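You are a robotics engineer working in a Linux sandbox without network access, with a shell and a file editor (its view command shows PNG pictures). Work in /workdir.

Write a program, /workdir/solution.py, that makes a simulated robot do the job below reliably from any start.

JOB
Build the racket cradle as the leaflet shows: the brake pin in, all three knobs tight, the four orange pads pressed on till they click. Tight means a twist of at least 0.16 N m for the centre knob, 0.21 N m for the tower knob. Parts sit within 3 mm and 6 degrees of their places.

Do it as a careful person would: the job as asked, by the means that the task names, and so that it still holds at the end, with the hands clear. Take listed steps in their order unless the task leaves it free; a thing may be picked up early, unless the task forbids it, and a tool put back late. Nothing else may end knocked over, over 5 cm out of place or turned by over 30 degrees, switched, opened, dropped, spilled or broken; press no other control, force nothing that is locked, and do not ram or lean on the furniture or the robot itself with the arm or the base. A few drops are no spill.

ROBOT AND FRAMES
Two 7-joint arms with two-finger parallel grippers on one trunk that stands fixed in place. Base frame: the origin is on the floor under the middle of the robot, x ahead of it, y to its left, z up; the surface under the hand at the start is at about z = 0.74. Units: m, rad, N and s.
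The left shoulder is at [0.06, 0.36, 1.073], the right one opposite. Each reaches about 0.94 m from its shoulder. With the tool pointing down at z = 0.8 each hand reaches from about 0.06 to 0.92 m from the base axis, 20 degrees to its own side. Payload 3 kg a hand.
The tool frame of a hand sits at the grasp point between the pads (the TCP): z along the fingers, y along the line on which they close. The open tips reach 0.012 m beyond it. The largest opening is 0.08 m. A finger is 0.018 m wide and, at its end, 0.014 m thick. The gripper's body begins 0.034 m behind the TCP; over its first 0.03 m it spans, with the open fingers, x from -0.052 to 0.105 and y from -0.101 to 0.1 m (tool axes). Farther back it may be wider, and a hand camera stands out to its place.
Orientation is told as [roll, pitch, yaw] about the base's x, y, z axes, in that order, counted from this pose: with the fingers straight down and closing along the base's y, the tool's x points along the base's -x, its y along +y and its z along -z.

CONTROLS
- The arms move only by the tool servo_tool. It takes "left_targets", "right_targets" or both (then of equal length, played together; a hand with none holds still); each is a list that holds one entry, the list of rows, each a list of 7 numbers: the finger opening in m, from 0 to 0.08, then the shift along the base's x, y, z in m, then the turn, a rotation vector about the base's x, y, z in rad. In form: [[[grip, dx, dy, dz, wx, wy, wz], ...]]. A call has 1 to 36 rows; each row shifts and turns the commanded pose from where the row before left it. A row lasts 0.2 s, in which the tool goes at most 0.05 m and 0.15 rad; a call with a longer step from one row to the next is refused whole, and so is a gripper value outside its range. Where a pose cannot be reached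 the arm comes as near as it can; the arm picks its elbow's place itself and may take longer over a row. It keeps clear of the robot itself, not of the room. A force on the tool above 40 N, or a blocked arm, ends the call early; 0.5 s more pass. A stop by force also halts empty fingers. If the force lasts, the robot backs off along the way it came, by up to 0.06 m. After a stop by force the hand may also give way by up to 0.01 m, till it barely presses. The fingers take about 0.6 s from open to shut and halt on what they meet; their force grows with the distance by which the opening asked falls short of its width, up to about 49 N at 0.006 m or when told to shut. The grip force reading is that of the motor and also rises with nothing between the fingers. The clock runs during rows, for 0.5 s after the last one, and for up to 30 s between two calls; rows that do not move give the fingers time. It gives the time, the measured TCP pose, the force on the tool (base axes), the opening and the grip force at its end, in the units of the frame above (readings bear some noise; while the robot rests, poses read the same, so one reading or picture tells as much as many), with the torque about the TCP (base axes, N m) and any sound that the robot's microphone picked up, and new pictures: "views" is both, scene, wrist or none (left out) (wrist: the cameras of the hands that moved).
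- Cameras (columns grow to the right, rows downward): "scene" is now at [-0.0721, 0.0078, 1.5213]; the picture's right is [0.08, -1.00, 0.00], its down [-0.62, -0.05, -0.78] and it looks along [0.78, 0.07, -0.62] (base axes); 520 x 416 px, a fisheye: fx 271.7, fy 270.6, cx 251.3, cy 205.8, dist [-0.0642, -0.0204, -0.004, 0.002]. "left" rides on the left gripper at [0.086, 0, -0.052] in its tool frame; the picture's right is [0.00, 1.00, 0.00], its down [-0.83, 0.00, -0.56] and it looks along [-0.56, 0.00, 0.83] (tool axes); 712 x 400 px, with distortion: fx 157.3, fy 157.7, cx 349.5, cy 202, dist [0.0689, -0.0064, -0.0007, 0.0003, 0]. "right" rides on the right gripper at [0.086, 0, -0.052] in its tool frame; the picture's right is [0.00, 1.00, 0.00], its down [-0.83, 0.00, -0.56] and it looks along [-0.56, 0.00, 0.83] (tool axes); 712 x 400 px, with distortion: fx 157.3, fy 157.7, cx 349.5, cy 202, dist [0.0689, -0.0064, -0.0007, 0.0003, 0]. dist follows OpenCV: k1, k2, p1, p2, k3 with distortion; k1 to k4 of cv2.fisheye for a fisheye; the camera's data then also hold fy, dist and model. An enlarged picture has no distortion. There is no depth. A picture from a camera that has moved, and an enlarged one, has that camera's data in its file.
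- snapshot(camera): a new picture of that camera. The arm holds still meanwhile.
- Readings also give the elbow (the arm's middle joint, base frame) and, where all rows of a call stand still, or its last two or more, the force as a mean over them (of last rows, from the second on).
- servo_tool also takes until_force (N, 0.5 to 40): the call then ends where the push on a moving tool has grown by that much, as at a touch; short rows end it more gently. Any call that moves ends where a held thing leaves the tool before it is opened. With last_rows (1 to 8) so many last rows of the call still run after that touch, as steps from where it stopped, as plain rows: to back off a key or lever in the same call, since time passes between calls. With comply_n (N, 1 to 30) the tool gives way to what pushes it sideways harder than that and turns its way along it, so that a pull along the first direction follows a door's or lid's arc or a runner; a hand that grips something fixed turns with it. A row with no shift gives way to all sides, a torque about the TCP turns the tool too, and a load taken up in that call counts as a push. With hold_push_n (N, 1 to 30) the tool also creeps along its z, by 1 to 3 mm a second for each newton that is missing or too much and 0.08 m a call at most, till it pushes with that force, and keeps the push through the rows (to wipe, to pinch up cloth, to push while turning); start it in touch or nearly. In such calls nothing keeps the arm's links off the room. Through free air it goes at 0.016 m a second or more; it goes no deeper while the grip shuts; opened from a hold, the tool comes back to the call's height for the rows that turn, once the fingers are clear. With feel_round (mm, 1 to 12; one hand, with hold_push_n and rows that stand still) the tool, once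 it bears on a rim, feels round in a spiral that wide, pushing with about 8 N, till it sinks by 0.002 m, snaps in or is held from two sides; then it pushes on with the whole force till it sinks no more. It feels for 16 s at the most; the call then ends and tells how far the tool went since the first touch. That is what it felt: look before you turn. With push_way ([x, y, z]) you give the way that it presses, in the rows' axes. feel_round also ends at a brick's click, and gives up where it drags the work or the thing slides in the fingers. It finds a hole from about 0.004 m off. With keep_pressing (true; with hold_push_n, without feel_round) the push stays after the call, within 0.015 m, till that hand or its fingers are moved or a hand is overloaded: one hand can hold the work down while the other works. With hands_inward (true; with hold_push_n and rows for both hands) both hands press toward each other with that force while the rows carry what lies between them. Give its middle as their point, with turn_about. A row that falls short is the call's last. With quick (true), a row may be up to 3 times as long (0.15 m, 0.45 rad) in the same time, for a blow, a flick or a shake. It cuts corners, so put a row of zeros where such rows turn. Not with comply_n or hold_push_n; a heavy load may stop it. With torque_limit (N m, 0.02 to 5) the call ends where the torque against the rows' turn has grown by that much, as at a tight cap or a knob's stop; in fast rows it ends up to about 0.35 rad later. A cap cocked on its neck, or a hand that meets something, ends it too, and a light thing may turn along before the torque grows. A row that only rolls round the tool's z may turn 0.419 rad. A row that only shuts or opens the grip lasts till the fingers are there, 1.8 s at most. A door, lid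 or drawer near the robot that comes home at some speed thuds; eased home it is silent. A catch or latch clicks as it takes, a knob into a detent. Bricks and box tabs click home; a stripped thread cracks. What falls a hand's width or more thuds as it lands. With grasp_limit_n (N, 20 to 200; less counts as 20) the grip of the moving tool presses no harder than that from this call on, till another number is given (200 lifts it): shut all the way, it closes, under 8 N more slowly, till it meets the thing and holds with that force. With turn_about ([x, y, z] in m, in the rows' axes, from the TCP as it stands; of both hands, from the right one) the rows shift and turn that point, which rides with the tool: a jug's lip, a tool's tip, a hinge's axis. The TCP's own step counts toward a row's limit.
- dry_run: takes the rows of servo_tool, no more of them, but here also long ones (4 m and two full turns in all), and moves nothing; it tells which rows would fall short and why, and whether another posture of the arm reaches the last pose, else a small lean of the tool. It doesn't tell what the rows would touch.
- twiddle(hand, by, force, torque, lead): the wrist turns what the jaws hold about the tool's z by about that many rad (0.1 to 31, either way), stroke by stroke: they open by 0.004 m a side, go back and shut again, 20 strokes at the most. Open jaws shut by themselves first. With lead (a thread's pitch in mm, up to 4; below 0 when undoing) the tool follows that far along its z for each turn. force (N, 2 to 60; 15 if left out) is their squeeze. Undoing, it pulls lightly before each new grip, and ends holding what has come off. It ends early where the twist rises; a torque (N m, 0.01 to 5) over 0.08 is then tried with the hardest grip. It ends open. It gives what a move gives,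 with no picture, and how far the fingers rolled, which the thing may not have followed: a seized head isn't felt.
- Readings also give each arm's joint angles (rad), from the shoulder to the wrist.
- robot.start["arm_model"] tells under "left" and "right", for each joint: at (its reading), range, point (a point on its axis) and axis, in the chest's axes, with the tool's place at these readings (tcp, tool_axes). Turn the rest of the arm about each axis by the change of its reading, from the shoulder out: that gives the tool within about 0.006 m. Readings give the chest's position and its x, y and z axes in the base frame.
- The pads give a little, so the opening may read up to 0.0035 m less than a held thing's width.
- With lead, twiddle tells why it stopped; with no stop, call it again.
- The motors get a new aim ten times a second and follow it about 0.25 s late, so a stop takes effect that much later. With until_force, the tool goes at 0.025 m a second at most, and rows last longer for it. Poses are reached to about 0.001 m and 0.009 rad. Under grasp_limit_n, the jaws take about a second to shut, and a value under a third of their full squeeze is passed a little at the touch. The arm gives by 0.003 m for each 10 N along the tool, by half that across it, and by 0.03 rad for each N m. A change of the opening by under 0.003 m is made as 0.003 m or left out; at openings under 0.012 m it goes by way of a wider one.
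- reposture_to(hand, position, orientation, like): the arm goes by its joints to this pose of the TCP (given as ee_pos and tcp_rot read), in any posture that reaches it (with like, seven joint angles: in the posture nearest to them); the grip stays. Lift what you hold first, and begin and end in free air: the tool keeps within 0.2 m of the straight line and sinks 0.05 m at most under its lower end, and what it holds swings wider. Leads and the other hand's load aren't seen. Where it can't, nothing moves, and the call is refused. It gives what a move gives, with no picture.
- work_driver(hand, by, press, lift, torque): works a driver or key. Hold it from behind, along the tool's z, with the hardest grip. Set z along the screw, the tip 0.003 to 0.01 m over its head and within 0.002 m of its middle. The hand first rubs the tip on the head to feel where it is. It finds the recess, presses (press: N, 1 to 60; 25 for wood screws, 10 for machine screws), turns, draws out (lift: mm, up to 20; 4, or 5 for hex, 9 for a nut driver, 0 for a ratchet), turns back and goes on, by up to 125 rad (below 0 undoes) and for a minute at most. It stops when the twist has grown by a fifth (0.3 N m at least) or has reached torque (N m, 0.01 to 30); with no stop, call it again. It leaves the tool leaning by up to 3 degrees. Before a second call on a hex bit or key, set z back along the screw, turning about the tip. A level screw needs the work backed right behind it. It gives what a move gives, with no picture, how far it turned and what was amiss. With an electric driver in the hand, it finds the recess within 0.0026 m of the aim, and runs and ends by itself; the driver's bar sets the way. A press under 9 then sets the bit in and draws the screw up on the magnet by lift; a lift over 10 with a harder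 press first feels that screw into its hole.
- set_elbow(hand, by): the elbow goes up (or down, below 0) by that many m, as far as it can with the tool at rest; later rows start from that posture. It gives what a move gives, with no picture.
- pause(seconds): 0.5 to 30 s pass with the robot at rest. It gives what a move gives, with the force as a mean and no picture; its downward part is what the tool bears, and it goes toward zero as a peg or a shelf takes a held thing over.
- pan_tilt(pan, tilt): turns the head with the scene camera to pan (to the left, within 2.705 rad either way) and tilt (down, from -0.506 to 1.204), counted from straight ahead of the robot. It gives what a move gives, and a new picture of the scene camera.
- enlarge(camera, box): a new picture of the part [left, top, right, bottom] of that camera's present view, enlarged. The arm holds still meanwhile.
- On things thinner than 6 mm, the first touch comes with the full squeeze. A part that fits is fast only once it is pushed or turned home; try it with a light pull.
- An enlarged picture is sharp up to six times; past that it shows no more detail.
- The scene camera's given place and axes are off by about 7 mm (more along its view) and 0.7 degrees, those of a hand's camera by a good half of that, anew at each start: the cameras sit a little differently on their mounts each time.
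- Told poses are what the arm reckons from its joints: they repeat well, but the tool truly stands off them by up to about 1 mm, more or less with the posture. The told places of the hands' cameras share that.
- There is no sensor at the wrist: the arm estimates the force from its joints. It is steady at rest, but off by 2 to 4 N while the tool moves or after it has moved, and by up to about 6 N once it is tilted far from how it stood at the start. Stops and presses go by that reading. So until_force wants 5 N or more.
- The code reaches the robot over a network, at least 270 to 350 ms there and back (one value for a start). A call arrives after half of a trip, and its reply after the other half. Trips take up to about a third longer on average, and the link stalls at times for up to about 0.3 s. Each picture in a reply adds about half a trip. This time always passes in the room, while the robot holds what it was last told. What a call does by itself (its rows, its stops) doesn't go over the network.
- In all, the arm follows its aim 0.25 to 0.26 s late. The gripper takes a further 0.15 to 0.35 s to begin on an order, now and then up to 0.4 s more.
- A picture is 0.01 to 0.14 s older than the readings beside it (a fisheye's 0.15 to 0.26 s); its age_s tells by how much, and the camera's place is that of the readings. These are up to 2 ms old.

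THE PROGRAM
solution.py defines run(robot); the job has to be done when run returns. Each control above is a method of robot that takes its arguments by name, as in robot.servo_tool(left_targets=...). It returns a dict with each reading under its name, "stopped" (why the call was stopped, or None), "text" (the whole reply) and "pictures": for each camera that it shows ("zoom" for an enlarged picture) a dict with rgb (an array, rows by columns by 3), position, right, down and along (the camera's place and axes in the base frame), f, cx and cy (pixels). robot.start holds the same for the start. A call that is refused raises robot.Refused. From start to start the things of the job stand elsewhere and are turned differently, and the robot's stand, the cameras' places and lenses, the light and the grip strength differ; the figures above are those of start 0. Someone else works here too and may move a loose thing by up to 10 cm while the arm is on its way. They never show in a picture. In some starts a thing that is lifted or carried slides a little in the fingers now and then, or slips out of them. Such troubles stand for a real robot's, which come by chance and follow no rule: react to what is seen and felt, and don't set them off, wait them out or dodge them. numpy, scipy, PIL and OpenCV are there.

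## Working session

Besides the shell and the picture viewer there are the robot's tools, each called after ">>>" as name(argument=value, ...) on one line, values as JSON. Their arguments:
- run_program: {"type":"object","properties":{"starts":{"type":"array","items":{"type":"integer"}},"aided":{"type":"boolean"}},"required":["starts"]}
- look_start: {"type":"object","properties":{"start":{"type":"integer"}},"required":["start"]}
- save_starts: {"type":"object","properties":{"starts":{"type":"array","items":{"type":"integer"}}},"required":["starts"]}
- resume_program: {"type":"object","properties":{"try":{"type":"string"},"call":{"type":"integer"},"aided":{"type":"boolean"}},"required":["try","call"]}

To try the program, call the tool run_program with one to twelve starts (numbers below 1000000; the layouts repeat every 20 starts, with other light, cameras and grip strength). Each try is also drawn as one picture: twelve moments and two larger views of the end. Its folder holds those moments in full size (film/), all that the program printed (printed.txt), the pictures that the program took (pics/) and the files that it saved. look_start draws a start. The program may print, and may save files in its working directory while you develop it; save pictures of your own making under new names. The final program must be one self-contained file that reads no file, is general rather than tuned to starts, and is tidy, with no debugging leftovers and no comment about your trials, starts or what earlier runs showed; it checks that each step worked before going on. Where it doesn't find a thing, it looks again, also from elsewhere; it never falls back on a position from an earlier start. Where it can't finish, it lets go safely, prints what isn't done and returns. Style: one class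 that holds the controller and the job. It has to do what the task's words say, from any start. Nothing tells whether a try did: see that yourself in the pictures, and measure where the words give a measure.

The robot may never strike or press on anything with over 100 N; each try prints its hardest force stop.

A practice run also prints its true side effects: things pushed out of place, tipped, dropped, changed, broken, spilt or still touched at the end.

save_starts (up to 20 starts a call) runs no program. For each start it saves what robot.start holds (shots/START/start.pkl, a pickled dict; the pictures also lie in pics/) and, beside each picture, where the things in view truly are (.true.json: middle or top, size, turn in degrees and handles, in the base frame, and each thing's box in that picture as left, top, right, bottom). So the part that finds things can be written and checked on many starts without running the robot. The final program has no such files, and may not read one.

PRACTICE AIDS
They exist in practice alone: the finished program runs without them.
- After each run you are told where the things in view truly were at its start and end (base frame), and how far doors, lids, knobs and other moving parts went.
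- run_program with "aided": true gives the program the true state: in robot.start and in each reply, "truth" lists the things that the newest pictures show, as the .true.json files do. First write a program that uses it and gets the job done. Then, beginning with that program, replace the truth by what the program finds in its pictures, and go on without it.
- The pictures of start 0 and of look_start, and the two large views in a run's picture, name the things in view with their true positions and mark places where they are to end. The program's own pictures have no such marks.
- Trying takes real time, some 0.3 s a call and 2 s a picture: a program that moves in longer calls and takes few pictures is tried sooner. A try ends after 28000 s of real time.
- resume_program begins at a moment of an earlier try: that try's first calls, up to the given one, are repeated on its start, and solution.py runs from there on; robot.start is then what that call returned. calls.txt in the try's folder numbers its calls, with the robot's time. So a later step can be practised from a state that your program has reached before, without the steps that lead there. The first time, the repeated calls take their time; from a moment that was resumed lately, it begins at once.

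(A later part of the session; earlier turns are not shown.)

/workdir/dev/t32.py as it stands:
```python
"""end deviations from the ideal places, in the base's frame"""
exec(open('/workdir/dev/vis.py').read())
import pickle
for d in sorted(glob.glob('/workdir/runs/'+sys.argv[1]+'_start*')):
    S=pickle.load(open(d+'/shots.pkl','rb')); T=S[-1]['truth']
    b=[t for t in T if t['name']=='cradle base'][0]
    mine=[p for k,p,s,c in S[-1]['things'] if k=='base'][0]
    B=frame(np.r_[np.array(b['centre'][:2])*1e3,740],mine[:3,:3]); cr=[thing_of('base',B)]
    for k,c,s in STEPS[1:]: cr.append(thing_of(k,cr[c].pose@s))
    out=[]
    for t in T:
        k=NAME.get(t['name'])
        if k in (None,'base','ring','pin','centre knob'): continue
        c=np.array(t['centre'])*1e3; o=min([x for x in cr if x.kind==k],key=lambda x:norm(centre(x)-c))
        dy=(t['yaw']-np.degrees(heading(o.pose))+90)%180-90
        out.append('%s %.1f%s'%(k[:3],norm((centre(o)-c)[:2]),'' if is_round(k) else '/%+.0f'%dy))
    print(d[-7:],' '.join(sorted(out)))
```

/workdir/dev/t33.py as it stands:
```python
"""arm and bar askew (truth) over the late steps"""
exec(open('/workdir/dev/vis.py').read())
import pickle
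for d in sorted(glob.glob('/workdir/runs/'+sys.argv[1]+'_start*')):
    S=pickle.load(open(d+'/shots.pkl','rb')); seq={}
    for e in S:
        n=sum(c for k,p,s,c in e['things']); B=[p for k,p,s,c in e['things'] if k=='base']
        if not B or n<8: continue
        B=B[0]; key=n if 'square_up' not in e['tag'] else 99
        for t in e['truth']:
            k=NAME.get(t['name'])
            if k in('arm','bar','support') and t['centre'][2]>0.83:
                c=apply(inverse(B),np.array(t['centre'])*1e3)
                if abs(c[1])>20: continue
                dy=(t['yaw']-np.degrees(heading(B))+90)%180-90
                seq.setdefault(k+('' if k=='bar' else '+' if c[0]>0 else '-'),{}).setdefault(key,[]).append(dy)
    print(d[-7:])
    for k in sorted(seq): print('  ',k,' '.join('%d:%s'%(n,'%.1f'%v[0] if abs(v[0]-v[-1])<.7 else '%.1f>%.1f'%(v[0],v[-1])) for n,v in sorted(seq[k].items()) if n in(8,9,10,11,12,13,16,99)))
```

```bash
cd /workdir; cat dev/appendix.py; cat dev/mk.py; cat dev/x_spin.py; cat src/b_models.py
```

```text
# ---- development appendix (not part of the final program)
import functools, os, pickle, time, traceback
STOP_AFTER = None
LOG = open('log.txt', 'w')
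DEPTH = [0]


def say(*a):
    print('  ' * DEPTH[0] + ' '.join(str(x) for x in a), file=LOG, flush=True)


def ps(T):
    R = T[:3, :3]
    return '(%.1f %.1f %.1f | yaw %.1f lean %.1f)' % (*T[:3, 3], np.degrees(np.arctan2(R[1, 0], R[0, 0])), np.degrees(lean(T)))


def ts(T):
    R = T[:3, :3]
    return '(%.1f %.1f %.1f | yaw %.1f slant %.1f)' % (*T[:3, 3], np.degrees(np.arctan2(-R[0, 1], R[1, 1])), np.degrees(slant(T)))


def short(x):
    if isinstance(x, Record):
        if hasattr(x, 'chain'): return x.name
        if hasattr(x, 'kind'): return '%s%s s%.2f' % (x.kind, ps(x.pose), getattr(x, 'score', 0))
        if hasattr(x, 'grip'): return 'plan[%s c%.2f take%s w%d o%d early%.1f seat%s]' % (x.hand.name, x.cost, ts(x.grip.tool), x.grip.width, x.grip.opening, x.early, ps(x.seat))
        return 'rec'
    if isinstance(x, np.ndarray):
        return (ts(x) if x[2, 2] < -0.3 else ps(x)) if x.shape == (4, 4) else str(np.round(x, 1).tolist()) if x.size < 7 else 'arr%s' % (x.shape,)
    if isinstance(x, (float, np.floating)): return '%.2f' % x
    if isinstance(x, (list, tuple)): return '[' + ', '.join(short(y) for y in x[:5]) + ']'
    if callable(x): return 'fn'
    return str(x)


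def draw(v, things, scale=1):
    im = np.ascontiguousarray((255 * (v.rgb / 255) ** .75).astype(np.uint8)[:, :, ::-1])
    for t in things:
        E = visible_edges(v, t, things)
        if not len(E): continue
        m = match_edges(v, t.pose, E, 2)
        for u, w, d in zip(m.pixels, m.weight, m.miss):
            cv2.circle(im, tuple(int(x) for x in u * 16), 14, (255, 255, 0) if w > .2 and abs(d) < 1.2 else (255, 0, 255), -1, cv2.LINE_AA, 4)
    return im


class Dev(CradleBuilder):
    count = 0
    pending = None
    usual = set('clock|chest position|chest axes|head pan, tilt'.split('|')) | {a + b for a in ('left_', 'right_') for b in 'ee_pos|tcp_rot|force|torque|gripper_width|grip_force|joint angles|elbow'.split('|')}
    shots = []

    def __init__(self, robot):
        if robot.start['clock'] > 1:
            self.robot, self.readings = robot, dict(robot.start)
        else:
            super().__init__(robot)

    def flush(self):
        if self.pending:
            v, tag = self.pending
            held = [copied(h.held, pose=v.screens[0].pose @ h.grasp) for h in self.hands if h.held and h.name == v.hand]
            rec = dict(told=v.told, n=v.n, tag=tag, hand=v.hand, mount=inverse(v.told) @ v.pose, tool=v.screens[0].pose, width=v.width, tint=v.tint, call=v.call, truth=v.truth,
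                       things=[(t.kind, t.pose.copy(), t.score, bool(t.carrier)) for t in self.things], held=[(t.kind, t.pose) for t in held], bounds=self.bounds)
            self.shots.append(rec)
            pickle.dump(self.shots, open('shots.pkl', 'wb'))
            self.pending = None

    def call(self, control, **a):
        self.flush()
        Dev.count += 1
        try:
            r = super().call(control, **a)
        except Exception as e:
            say('#%d' % Dev.count, control, 'REFUSED', e)
            raise
        self.last = r
        if control not in ('enlarge', 'pause'):
            n = a.get('hand') or ('left' if 'left_targets' in a else 'right')
            h = self.left if n == 'left' else self.right
            rows = a.get(n + '_targets', [[]])[0]
            opts = {k: v for k, v in a.items() if not k.endswith('targets') and k not in ('hand', 'like', 'position', 'orientation')}
            extra = [l for l in r['text'].split('\n') if l.strip() and (l.split(':')[0] not in self.usual) and not l.startswith(('truth', 'stopped')) and 'joints allow' not in l and 'mean force' not in l and 'stops so far' not in l and not l.startswith('hardest press')]
            say('#%d t%.0f' % (Dev.count, r['clock']), control[:7], n[0], len(rows), opts or '', ts(self.tool(h)), 'w%.1f' % self.width(h),
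                'F%s' % np.round(r[n + '_force']).astype(int).tolist(), 'Tz%.2f' % r[n + '_torque'][2], 'q3 %.2f ey%.0f' % (r[n + '_joint angles'][2], r[n + '_elbow'][1] * 1000), (r['stopped'] or '').replace('the force on the tool changed by as much as was asked', 'TOUCH').split('; the commanded')[0], ' | '.join(extra)[:400])
        return r

    def picture(self, hand, *a, **k):
        v = super().picture(hand, *a, **k)
        v.n, v.hand, v.width, v.tint, v.call, v.truth = len(self.shots), hand.name, self.width(hand), hand.tint, Dev.count, self.last.get('truth')
        tag = '/'.join(f.name for f in traceback.extract_stack() if f.name not in ('wrapped', 'picture', 'run', 'build', 'look', 'mount', 'insist', 'attempt', 'assemble') and 'solution' in f.filename)
        self.pending = v, tag
        say('#%d picture %d' % (Dev.count, v.n), tag)
        if v.truth:
            now = {(t['name'].split()[-1], tuple(np.round(np.array(t['centre']) * 1000).astype(int).tolist()), int(t['yaw']), int(t['tilt'])) for t in v.truth if 'centre' in t}
            if getattr(Dev, 'truths', None) and now - Dev.truths: say('TRUE', '; '.join('%s %s y%d t%d' % t for t in now - Dev.truths))
            Dev.truths = getattr(Dev, 'truths', set()) | now
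        return v

    def mount(self, kind, *a, **k):
        self.flush()
        n = sum(bool(t.carrier) for t in self.things)
        state = {k: v for k, v in vars(self).items() if k not in ('robot', 'last', 'pending')}
        state['readings'] = {k: v for k, v in self.readings.items() if k not in ('pictures', 'truth')}
        pickle.dump(state, open('state_%04d.pkl' % Dev.count, 'wb'))
        say('=== STEP', n, kind, 'resume at call', Dev.count, 'cpu %.0f' % time.process_time())
        if STOP_AFTER is not None and n >= STOP_AFTER:
            raise LookupError('dev stop')
        return super().mount(kind, *a, **k)

    def survey(self):
        if self.robot.start['clock'] > 1:
            import glob
            def miss(f):
                r = pickle.load(open(f, 'rb'))['readings']
                return sum(np.abs(np.subtract(r[k], self.robot.start[k])).sum() for k in ('left_joint angles', 'right_joint angles')) + abs(r['clock'] - self.robot.start['clock']) / 1000
            RESUME = min(glob.glob('/workdir/runs/*_%s/state_*.pkl' % os.getcwd().split('_')[-1])[::-1], key=miss)
            say('resumed from', RESUME, miss(RESUME))
            self.last_seen, self.blanks = {k: [] for k in PARTS}, {k: [] for k in PARTS}
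            vars(self).update(pickle.load(open(RESUME, 'rb')))
            self.readings.update(self.robot.start)
            Dev.count = int(RESUME[-8:-4])
            for t in self.things: t.shape = SHAPES[t.kind]
            for h in self.hands: h.bias = getattr(h, 'bias', np.zeros(3))
            self.clicks = 0
            for t in self.things:
                if t.kind in TIPPING and t.carrier and getattr(t, 'seat', None) is None:
                    x = np.sign(apply(inverse(t.carrier.pose), t.pose[:3, 3])[0])
                    t.seat = frame((160 * x, 0, 62 if t.kind == 'arm' else 72), rot(0, 0, 0 if x > 0 else np.pi))
            for t in self.of('tower knob'):
                if t.carrier: self.flatten(t)
            return
        super().survey()
        for h in self.hands: say('mount', h.name, np.round(h.mount[:3, 3], 2), np.round(rotvec(h.mount[:3, :3]) * 1000, 1), h.tint)
        say('bounds', self.bounds.round().tolist())
        for t in self.things: say('  found', short(t))


def traced(name):
    f = getattr(Dev, name)

    @functools.wraps(f)
    def wrapped(self, *a, **k):
        say('>', name, *[short(x) for x in a])
        DEPTH[0] += 1
        t = time.process_time()
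        try:
            r = f(self, *a, **k)
        except Exception as e:
            say('!', type(e).__name__, e)
            raise
        finally:
            DEPTH[0] -= 1
        after = [short(x) for x in a if isinstance(x, Record) and hasattr(x, 'kind')] if name in AFTER else []
        if name == 'measure_grasp': after = [ps(self.tool(a[0]) @ a[0].grasp), 'in tool', np.round(a[0].grasp[:3, 3], 2), np.round(np.degrees(rotvec(a[0].grasp[:3, :3] @ FINGERS_DOWN)), 1), 'bias', np.round(a[0].bias, 1)]
        if name == 'gauge_grasp': after = ['bias', np.round(a[0].bias, 2), 'in tool', np.round(a[0].grasp[:3, 3], 2)]
        if r is not None or after or time.process_time() - t > 1:
            say('<', name, '' if r is None else short(r), *after, 'cpu %.1f' % (time.process_time() - t) if time.process_time() - t > 1 else '')
        return r
    setattr(Dev, name, wrapped)


AFTER = ('inspect', 'track', 'height_over', 'take')
QUIET = set('insist askew missing credible sure take_tint assemble attempt foreseen touches outlets plan viewpoint access cost_of in_reach free_places withdraw arrive draw_up check_hold has_room reaches legs route swing_to call tool joints width play move feel_down lift jaws ground posture_for outline_points routes picture hand_near of loose without effort new_hand carry_along steps build travel look flush survey free_spots'.split())
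for _name in [n for n in dir(CradleBuilder) if not n.startswith('_') and n not in QUIET and callable(getattr(CradleBuilder, n)) and not isinstance(vars(CradleBuilder).get(n), staticmethod)]:
    traced(_name)


def run(robot):
    dev = Dev(robot)
    try:
        dev.build()
    except Exception:
        say(traceback.format_exc())
        print(traceback.format_exc()[-700:])
    dev.flush()
    for t in dev.things: say('  end', short(t))
    import resource
    print('calls', Dev.count, 'clock %.0f' % dev.readings['clock'], 'cpu %.0f' % time.process_time(), 'MB', resource.getrusage(0).ru_maxrss // 1000)
"""mk.py [final] [resume=path] [stop=n] : builds solution.py from src"""
import sys,glob,subprocess
code=''.join(open(f).read() for f in sorted(glob.glob('/workdir/src/*.py')))
open('/workdir/build.py','w').write(code)
a=dict(x.split('=') if '=' in x else (x,1) for x in sys.argv[1:])
if 'final' not in a:
    app=open('/workdir/dev/appendix.py').read()
    if 'resume' in a: app=app.replace('RESUME = None','RESUME = %r'%('/workdir/runs/'+a['resume']))
    if 'stop' in a: app=app.replace('STOP_AFTER = None','STOP_AFTER = '+a['stop'])
    code+=app
    if 'extra' in a: code+=open('/workdir/dev/'+a['extra']).read()
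compile(code,'solution.py','exec')
open('/workdir/solution.py','w').write(code)
print('built',len(code.split('\n')),'lines',a)


_turn_bar = Dev.turn_bar
def turn_bar(self):
    n = int(os.getcwd().split('start')[-1])
    if n in (61, 62) and not getattr(self, 'spun', 0):
        self.spun = 1
        bar, = self.of('bar'); old = bar.pose
        plan = self.plan(bar, turned(bar.pose, (0.35 if n == 61 else -0.2) * UP, centre(bar))[None], 1)
        self.drag(bar, plan); bar.pose = old
    _turn_bar(self)
Dev.turn_bar = turn_bar
# ------------------------------------------------------------------------------------------ models

UPRIGHT = np.eye(3)
UPSIDE_DOWN = rot(HALF_TURN, 0, 0)
ON_SIDE = rot(QUARTER_TURN, 0, 0)
ON_END = rot(0, QUARTER_TURN, 0)


def base_shape():
    solids = [box('green', (-100, 100), (-60, 60), (0, 21.5), edges='hs', pitch=8),
              column('green', 23.6, 21.5, 40, edges='h'),
              box('yellow', (42, 68), (-13, 13), (21.5, 47), edges='hs'),
              column('metal', 8, 40, 58.7, edges='s'), column('metal', 8, 58.7, 60, tip=6.7, edges='f'),
              column('metal', 4, 60, 78, edges='s', pitch=1.5), column('metal', 4, 78, 79, tip=3, edges='h')]
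    return body(solids, [rim(4.7, 47, (55, 0))], colour='green', count=1, rests=[(UPRIGHT, 2 * np.pi)])


def ring_shape():
    return body([column('white', 23, 0, 9)], [rim(8.55, 9), rim(8.55, 0, facing=-1)], colour='white', count=1,
                rests=[(UPRIGHT, 0), (ON_SIDE, HALF_TURN)])


def bar_shape():
    solids = [box('grey', (-180, 180), (-22.5, 22.5), (0, 12), edges='hs', pitch=8)]
    for side in (-1, 1):
        for x, radius, top, chamfer in ((160, 4, 101, 1), (138, 3, 84, 1.4)):
            solids += [column('metal', radius, 12, top - chamfer, (side * x, 0), edges='s'),
                       column('metal', radius, top - chamfer, top, (side * x, 0), radius - chamfer, edges='h')]
    return body(solids, [rim(8.6, 12), rim(4.9, 12, (55, 0)), rim(4.9, 12, (-55, 0))], colour='grey', count=1,
                rests=[(UPRIGHT, HALF_TURN), (ON_SIDE, 2 * np.pi)])


def pin_shape():
    solids = [column('metal', 2.45, 0, 1.5, tip=4, edges='f'), column('metal', 4, 1.5, 39, edges='fs', pitch=2),
              column('yellow', 9, 39, 57, pitch=2)]
    leaning = [(rot(angle, 0, 0), 2 * np.pi) for angle in (0.4, 0.7, 1.0, QUARTER_TURN)]
    return body(solids, colour='yellow', count=1, rests=[(UPRIGHT, 0), *leaning, (UPSIDE_DOWN, 0)])


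def knob_shape(colour, radius, count):
    radii = radius - 1.2 * np.maximum(np.cos(np.arange(64) * np.pi / 4), 0) ** 1.5
    lobes = circle(radii, count=64)
    solids = [column(colour, 0.6 * radius, 0, 4, edges='f'), prism(colour, lobes, 4, 16.8, edges='f'),
              prism(colour, lobes, 16.8, 18, circle(radii - 0.8, count=64), edges='fh')]
    return body(solids, [rim(5.7, 18, count=32), rim(4.05, 18, count=32), rim(4.05, 0, facing=-1)], colour=colour,
                count=count, rests=[(UPRIGHT, np.pi / 4), (UPSIDE_DOWN, np.pi / 4), (ON_SIDE, 2 * np.pi)])


def block_shape():
    rims = [rim(4.7, z, (x, 0), facing) for x in (-11, 11) for z, facing in ((50, 1), (0, -1))]
    return body([box('green', (-23, 23), (-16, 16), (0, 50))], rims, colour='green', count=2,
                rests=[(UPRIGHT, HALF_TURN), (ON_SIDE, HALF_TURN), (ON_END, HALF_TURN)])


def arm_shape():
    leg = np.array([(-10, 20), (-55.4, 92.5), (-64.2, 99.3), (-75.2, 94.4), (-76.2, 84.5), (-34, 20)])
    solids = [box('blue', (-34, 14), (-20, 20), (0, 10), pitch=2.5)]
    for side in (-1, 1):
        at = (-66.4, side * 88.5)
        solids += [prism('blue', (leg * (1, side))[::side], 0, 10, edges='fh', pitch=5),
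                   column('metal', 5.9, 10, 40.6, at, edges='hs'), column('metal', 3.4, 40.6, 54.6, at, edges='s'),
                   column('metal', 3.4, 54.6, 56, at, 2.1, edges='h')]
    rims = [rim(radius, z, (x, 0), facing) for radius, x in ((4.5, 0), (3.5, -22)) for z, facing in ((10, 1), (0, -1))]
    return body(solids, rims, colour='blue', count=2,
                rests=[(UPRIGHT, 2 * np.pi), (rot(0, 2.6, 0), 2 * np.pi), (rot(0, -1.65, 0), 2 * np.pi)])


def support_shape():
    solids = [box('black', (-55, 14), (-13, 13), (0, 12)), box('black', (-54.5, -46), (-8.6, 8.6), (12, 53.5)),
              box('metal', (-46, -44.2), (-8, 8), (35.3, 51.6))]
    rims = [rim(radius, z, (x, 0), facing) for radius, x in ((4.5, 0), (3.5, -22)) for z, facing in ((12, 1), (0, -1))]
    rests = [UPRIGHT, ON_SIDE, ON_SIDE.T, ON_END.T, rot(0, 2.52, 0)]
    return body(solids, rims, colour='black', count=2, rests=[(rest, 2 * np.pi) for rest in rests])


def pad_shape():
    solids = [column('orange', 12, 0, 8, pitch=2), column('orange', 12, 8, 13, tip=8.5, edges='s', pitch=2),
              column('orange', 8.5, 13, 18, tip=12, edges='s', pitch=2),
              column('orange', 12, 18, 26, edges='fs', pitch=2), column('orange', 12, 26, 27, tip=11, edges='fh')]
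    return body(solids, [rim(3.9, 0, facing=-1, count=32)], colour='orange', count=4,
                rests=[(UPRIGHT, 0), (UPSIDE_DOWN, 0), (ON_SIDE, 2 * np.pi)])


def tray_shape(half, *extras):
    solids = [box('wood', (-154, 154), (-half, half), (0, 8), edges='h', pitch=10), *extras]
    solids += [box('wood', x, (-half, half), (0, 12), edges='h', pitch=10) for x in ((-160, -154), (154, 160))]
    return body(solids, colour='wood', count=1, rests=[(UPRIGHT, 0)])


def leaflet_shape():
    """The leaflet stands like a tent; its ridge runs along y."""
    foot = np.array([(0, -210), (200, -210), (200, 210), (0, 210)], float)
    tent = prism('paper', foot, 0, 280, foot * (0.01, 1) + (99, 0), edges='fs', pitch=12)
    return body([tent], colour='paper', count=1, rests=[])


def hand_shape(opening):
    """The fingers and the lower end of the palm, in the tool frame."""
    def patch(x, y0, y1, side=1, out=0):
        return (np.array([(-x, y0), (x, y0), (x, y1), (-x, y1)]) + (0, out))[::side] * (1, side)

    solids = [prism('hand', patch(31, -102, 102), -60, -36, patch(21, -101, 101), edges='')]
    for side in (-1, 1):
        finger = side, opening / 2
        solids += [prism('hand', patch(9, 0, 14.2, *finger), -7, 10, edges=''),
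                   prism('hand', patch(10.5, 9, 26.5, *finger), -25, -7, patch(9, 6, 14.2, *finger), edges=''),
                   prism('hand', patch(10.5, 9, 26.5, *finger), -37, -25, edges='')]
    return Record(solids=solids, middle=np.zeros(3), radius=1000.0)


SHAPES = {'base': base_shape(), 'left tray': tray_shape(110), 'leaflet': leaflet_shape(), 'bar': bar_shape(),
          'right tray': tray_shape(105, box('wood', (99, 125), (-78, -52), (8, 38))),
          'arm': arm_shape(), 'block': block_shape(), 'support': support_shape(), 'ring': ring_shape(),
          'centre knob': knob_shape('red', 19, 1), 'tower knob': knob_shape('black', 16, 2),
          'pad': pad_shape(), 'pin': pin_shape()}
TRAYS = ('left tray', 'right tray')
FIXTURES = ('base', 'leaflet', *TRAYS)
PARTS = ('bar', 'arm', 'block', 'centre knob', 'pad', 'tower knob', 'support', 'ring', 'pin')


def thing_of(kind, pose):
    return Record(kind=kind, shape=SHAPES[kind], pose=pose, carrier=None, seat=None, score=0.0)


def copied(thing, **changes):
    return Record(**{**vars(thing), **changes})
```

View /workdir/runs/038_start114/film.png

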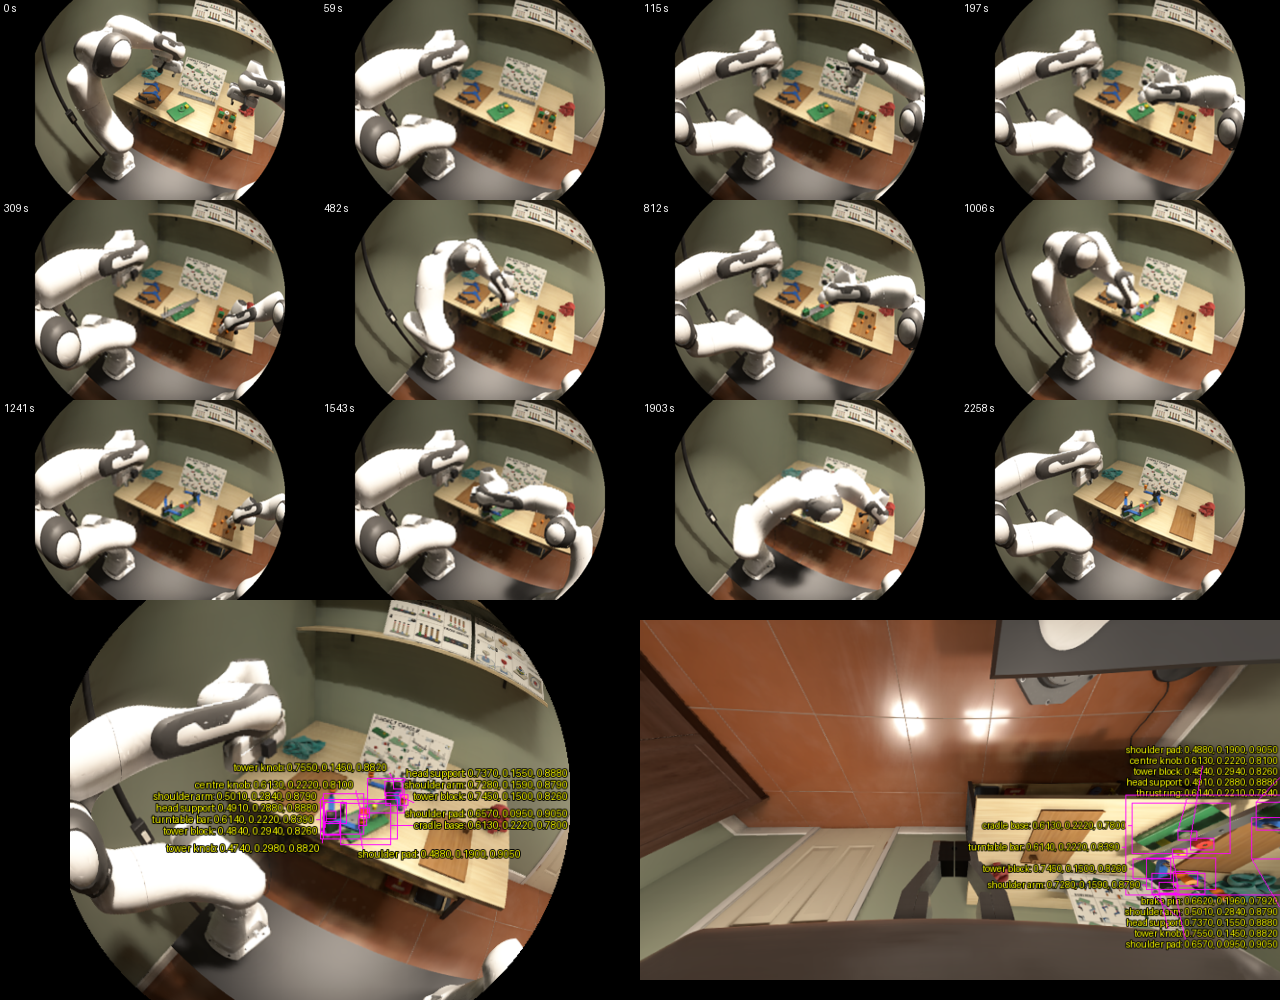

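```bash
cd /workdir; export OMP_NUM_THREADS=1 OPENBLAS_NUM_THREADS=1; python dev/t33.py 035; python dev/t32.py 035; ls runs/035_start85/*.pkl; grep -n "STEP" runs/035_start85/log.txt
```

```text
start62
   arm+ 8:0.7 9:0.8 10:1.8 11:1.7>-0.2 12:-0.2>-1.1 13:-1.1 16:-1.2>-2.2 99:-2.3>-1.2
   arm- 8:-0.3 9:-0.2 10:1.8 11:1.7>0.8 12:0.8>-0.1 13:-0.1>-1.2 16:-1.2 99:-1.3
   bar 8:-0.3 9:-0.2 10:1.8 11:1.7>0.8 12:0.8 13:0.9>-0.2 16:-0.2>-1.2 99:-1.3>-0.2
   support+ 8:-0.2 9:-0.2 10:2.8 11:2.7>-0.2 12:-0.2 13:-0.1>-1.2 16:-0.2>-1.2 99:-1.3
   support- 9:-0.2 10:-1.2 11:-1.3>-2.2 12:-2.2 13:-2.1>-3.2 16:-2.2>-3.2 99:-3.3>-2.2
start67
   arm+ 8:0.7 9:0.8 10:0.9 11:0.8>-2.2 12:-3.2>-4.2 13:-4.2 16:-5.2 99:-5.2>-3.2
   arm- 8:0.7 9:0.8 10:0.9 11:0.8>-1.2 12:-1.2>-2.2 13:-1.2 16:-3.2 99:-3.2>-1.2
   bar 8:0.7 9:0.8 10:0.9 11:0.8>-0.2 12:-0.2>-1.2 13:-1.2 16:-2.2 99:-2.2>-0.2
   support+ 9:-0.1>0.9 10:-0.1 11:-0.2>-4.2 12:-4.2 13:-3.2 16:-5.2 99:-5.2>-3.2
   support- 8:0.8 9:0.8 10:0.9 11:0.8>-4.2 12:-4.2>-5.2 13:-4.2 16:-6.2 99:-6.2>-4.2
start73
   arm+ 8:-0.1 9:-0.1 10:-0.0 11:-0.1 12:-0.0 13:0.1 16:-0.8>0.2 99:0.2
   arm- 8:-0.1 9:-0.1 10:-0.0 11:-1.1>-2.0 12:-2.0 13:-1.9 16:-1.8 99:-1.8
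   bar 8:-0.1 9:-0.1 10:-0.0 11:-0.1 12:-0.0 13:0.1 16:0.2 99:0.2
   support+ 9:-0.0 10:-0.0 11:-0.1 12:-0.0>-2.9 13:-2.9 16:-2.8 99:-2.8
   support- 8:-0.1 9:1.9 10:3.0 11:-1.1>-3.0 12:-3.0>-3.9 13:-3.9 16:-3.8 99:-3.8
start78
   arm+ 8:-0.3 9:-0.3 10:-0.4 11:-0.2>-3.3 12:-3.3 13:-3.1 16:-3.1 99:-3.1>-0.2
   arm- 8:-0.3 9:-1.3 10:-0.4 11:-0.2>-3.3 12:-3.3>-4.1 13:-4.1 16:-4.1>-3.1 99:-3.1>-1.2
   bar 8:-0.3 9:-0.3 10:-0.4 11:-0.2>-3.3 12:-3.3 13:-3.1>-2.3 16:-2.1 99:-2.1>-0.2
   support+ 8:-0.3 9:-0.3 10:-0.4 11:-0.2>-6.3 12:-6.3 13:-6.1 16:-6.1>-5.1 99:-5.1>-3.2
   support- 9:-0.4>-1.4 10:-0.4 11:-0.2>0.7 12:0.7>-5.1 13:-5.1>-4.3 16:-4.1 99:-4.1>-2.2
start84
   arm+ 8:-0.7 9:-0.7 10:-0.7 11:0.3>1.4 12:1.4>0.2 13:0.2 16:-0.7 99:-0.8>1.2
   arm- 8:0.3 9:0.3 10:0.3 11:0.3>-1.6 12:-1.6>-2.8 13:-2.8>-1.8 16:-3.7>-2.7 99:-2.8>-1.8
   bar 8:-0.7 9:0.3 10:0.3 11:0.3>-0.6 12:-0.6>-1.8 13:-1.8>-0.8 16:-2.7>-1.7 99:-1.8>-0.8
   support+ 9:-0.7 10:-0.7 11:-0.7>-3.6 12:-3.6>-4.8 13:-4.8>-3.8 16:-5.7>-4.7 99:-4.8>-3.8
   support- 8:-0.7 9:-0.7 10:-0.7 11:0.3>-2.6 12:-2.6>-3.8 13:-3.8>-2.8 16:-4.7>-3.7 99:-3.8>-2.8
start85
   arm+ 8:-0.3 9:-0.3 10:0.8 11:1.8>0.7 12:0.7>-3.2 13:-3.2 16:-2.2 99:-2.3>-0.2
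   arm- 8:-0.3 9:-0.3 10:1.8 11:1.8>3.7 12:3.7>-0.2 13:-0.2 16:-0.2 99:-0.3>2.8
   bar 8:-1.3 9:-1.3 10:0.8 11:0.8 12:0.7>-3.2 13:-3.2 16:-2.2 99:-2.3>-0.2
   support+ 8:-1.3 9:-1.3 10:-0.2 11:0.8>-2.3 12:-2.3>-6.2 13:-6.2 16:-6.2>-5.2 99:-5.3>-3.2
   support- 9:-0.2 10:0.8 11:1.8>4.7 12:3.7>-5.2 13:-5.2 16:-5.2 99:-5.3>-3.2
start86
   arm+ 8:0.1 9:0.0 10:0.0 11:1.0>-3.0 12:-3.0 13:-3.1 16:-1.9 99:-2.0>0.1
   arm- 8:0.1 9:0.0 10:0.0 11:1.0>-4.0 12:-4.0>-5.1 13:-5.1 16:-3.9 99:-4.0>-1.9
   bar 8:1.1 9:1.0 10:0.0 11:1.0>-2.0 12:-2.0>-3.1 13:-3.1 16:-1.9 99:-2.0>0.1
   support+ 9:0.0 10:0.0 11:-0.0>-3.0 12:-3.0>0.9 13:0.9 16:2.1 99:2.0>4.1
   support- 8:0.0>1.0 9:1.0 10:2.0 11:3.0>-4.0 12:-4.0>-5.1 13:-5.1 16:-4.9>-3.9 99:-4.0>-1.9
start94
   arm+ 8:-0.1 9:-0.1 10:-0.0 11:-0.0 12:0.1 13:0.0 16:0.1 99:0.1
   arm- 8:-1.1 9:-1.1 10:-1.0 11:-1.0 12:-0.9 13:-1.0 16:-0.9 99:-0.9
   bar 8:-0.1 9:-0.1 10:-0.0 11:-0.0>-0.9 12:-0.9 13:-1.0 16:-0.9 99:-0.9
   support+ 9:-0.0 10:-0.0 11:-0.0>3.1 12:3.1>-4.0 13:-4.0 16:-3.9 99:-3.9
   support- 8:-0.1 9:-1.1 10:-1.0 11:-1.0>-3.9 12:-3.9 13:-4.0 16:-3.9 99:-3.9
start95
   arm+ 8:0.3 9:0.3 10:0.4 11:0.3>-2.7 12:-1.7>-3.7 13:-3.7>-4.6 16:-3.8>-2.8 99:-2.8
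   arm- 8:-0.7 9:-0.7 10:-0.6 11:-0.7>-4.7 12:-3.7>-4.7 13:-4.7 16:-4.8>-3.8 99:-3.8
   bar 8:0.3 9:0.3 10:0.4 11:0.3>-1.7 12:-0.7>-2.7 13:-1.7>-2.6 16:-2.8>-1.8 99:-1.8>-0.7
   support+ 9:0.4 10:0.4 11:0.3>-4.7 12:-4.7 13:-4.7 16:-4.8>-3.8 99:-3.8>-2.7
   support- 8:0.3>-0.7 9:0.3 10:0.4 11:1.3>-5.7 12:-4.7>-5.7 13:-5.7 16:-5.8>-4.8 99:-4.8
start96
   arm+ 8:0.6 9:0.6 10:0.6 11:0.7 12:0.6 13:0.8 16:0.7 99:0.8
   arm- 8:0.6 9:0.6 10:0.6 11:0.7>-0.4 12:-0.4 13:-0.2 16:-0.3 99:-0.2
   bar 8:0.6 9:0.6 10:0.6 11:0.7 12:0.6 13:0.8 16:0.7 99:0.8
   support+ 9:0.6 10:0.6 11:0.7 12:0.6>-3.2 13:-3.2 16:-3.3 99:-3.2
   support- 8:0.6 9:1.6 10:1.6 11:2.7>-3.4 12:-3.4 13:-3.2 16:-3.3 99:-3.2
start97
   arm+ 8:0.3 9:0.3 10:0.3 11:0.4>-0.6 12:-0.6>-1.7 13:-1.7 16:-1.8>-0.8 99:-0.7
   arm- 8:0.3 9:0.3 10:0.3 11:0.4 12:0.4>-0.7 13:-1.7 16:-0.8 99:-0.7
   bar 8:0.3 9:0.3 10:0.3 11:0.4 12:0.4>-0.7 13:-0.7 16:-0.8>0.2 99:0.3
   support+ 8:0.3 9:0.3 10:0.3 11:1.4>-2.6 12:-2.6>-3.7 13:-3.7 16:-3.8>-2.8 99:-2.7
   support- 9:0.3 10:0.3 11:0.4 12:1.4>-3.7 13:-3.7 16:-3.8>-2.8 99:-2.7
start99
   arm+ 8:-0.1 9:-0.1 10:-0.0 11:-0.1>-1.0 12:-1.0 13:-0.6 16:-0.6 99:-0.6
   arm- 8:-0.1 9:-0.1 10:-0.0 11:-0.1 12:0.0 13:-0.6 16:-0.6 99:-0.6
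   bar 8:-0.1 9:-0.1 10:-0.0 11:-0.1 12:0.0 13:-0.6 16:-0.6 99:-0.6
   support+ 8:-0.1 9:-0.1 10:-0.0 11:-0.1>-4.0 12:-4.0 13:-3.6 16:-3.6 99:-3.6
   support- 9:-0.0 10:-0.0 11:-0.1>-3.0 12:-3.0 13:-3.6 16:-3.6 99:-3.6
start62 arm 0.4/-1 arm 1.0/-1 bar 1.0/-0 blo 0.3/-2 blo 0.6/-1 pad 2.4 pad 2.5 pad 2.7 sup 0.8/-1 sup 1.0/-2 tow 0.2 tow 1.0
start67 arm 0.4/-3 arm 0.9/-1 bar 1.0/-0 blo 1.0/-1 blo 1.3/-0 pad 0.7 pad 6.0 pad 6.2 sup 0.3/-3 sup 1.0/-4 tow 0.5 tow 1.6
start73 arm 0.8/-2 arm 1.7/+0 bar 1.0/+0 blo 0.6/-1 blo 0.8/-3 pad 2.5 pad 3.1 pad 3.3 sup 0.6/-4 sup 0.7/-3 tow 1.0 tow 1.4
start78 arm 1.3/-1 arm 1.6/-0 bar 1.0/-0 blo 1.0/-0 blo 1.3/-0 pad 1.7 pad 1.9 pad 2.8 sup 0.8/-2 sup 1.2/-3 tow 1.0 tow 1.4
start84 arm 1.3/-2 arm 1.7/+1 bar 0.0/-1 blo 1.4/+1 blo 1.7/-1 pad 1.8 pad 2.3 pad 4.1 sup 0.6/-4 sup 1.3/-3 tow 1.2 tow 1.2
start85 arm 0.4/-0 arm 1.1/+3 bar 1.0/-0 blo 0.2/-0 blo 1.5/+1 pad 0.6 pad 1.7 pad 4.5 sup 0.8/-3 sup 1.0/-3 tow 0.3 tow 0.8
start86 arm 0.5/+0 arm 1.4/-2 bar 1.0/+0 blo 0.7/-1 blo 1.3/-2 pad 0.5 pad 2.3 pad 4.5 sup 0.5/-2 sup 0.6/+4 tow 0.6 tow 0.9
start94 arm 0.9/-1 arm 2.6/-0 bar 1.4/-1 blo 1.6/-2 blo 3.1/-1 pad 2.1 pad 2.4 pad 3.4 sup 1.3/-4 sup 2.6/-4 tow 1.6 tow 3.0
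start95 arm 1.6/-3 arm 2.0/-4 bar 1.0/-1 blo 1.6/-2 blo 2.9/-3 pad 3.6 pad 3.8 pad 4.0 sup 2.0/-3 sup 2.1/-5 tow 2.4 tow 3.0
start96 arm 1.1/-0 arm 2.0/+1 bar 1.0/+1 blo 0.6/-0 blo 1.5/-0 pad 0.8 pad 1.6 pad 2.7 sup 1.4/-3 sup 2.0/-3 tow 0.4 tow 1.6
start97 arm 1.1/-1 arm 1.2/-1 bar 0.0/+0 blo 1.8/-1 blo 2.1/-4 pad 1.6 pad 1.9 pad 2.4 sup 1.2/-3 sup 1.9/-3 tow 0.9 tow 1.7
start99 arm 1.4/-1 arm 1.7/-1 bar 1.0/-1 blo 1.0/-1 blo 1.5/-1 pad 1.4 pad 1.8 pad 2.8 sup 1.1/-4 sup 1.3/-4 tow 0.6 tow 0.9
runs/035_start85/shots.pkl
runs/035_start85/state_0051.pkl
runs/035_start85/state_0086.pkl
runs/035_start85/state_0122.pkl
runs/035_start85/state_0158.pkl
runs/035_start85/state_0247.pkl
runs/035_start85/state_0283.pkl
runs/035_start85/state_0321.pkl
runs/035_start85/state_0356.pkl
runs/035_start85/state_0391.pkl
runs/035_start85/state_0425.pkl
runs/035_start85/state_0465.pkl
runs/035_start85/state_0552.pkl
runs/035_start85/state_0651.pkl
runs/035_start85/state_0694.pkl
runs/035_start85/state_0736.pkl
runs/035_start85/state_0779.pkl
91:  === STEP 0 ring resume at call 51 cpu 12
157:  === STEP 1 bar resume at call 86 cpu 14
224:  === STEP 2 pin resume at call 122 cpu 18
292:  === STEP 3 centre knob resume at call 158 cpu 20
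425:  === STEP 4 block resume at call 247 cpu 24
494:  === STEP 5 block resume at call 283 cpu 26
565:  === STEP 6 arm resume at call 321 cpu 29
632:  === STEP 7 arm resume at call 356 cpu 35
700:  === STEP 8 support resume at call 391 cpu 41
770:  === STEP 9 support resume at call 425 cpu 44
846:  === STEP 10 tower knob resume at call 465 cpu 47
987:  === STEP 11 tower knob resume at call 552 cpu 53
1158:  === STEP 12 pad resume at call 651 cpu 61
1244:  === STEP 13 pad resume at call 694 cpu 69
1330:  === STEP 14 pad resume at call 736 cpu 75
1413:  === STEP 15 pad resume at call 779 cpu 82
```

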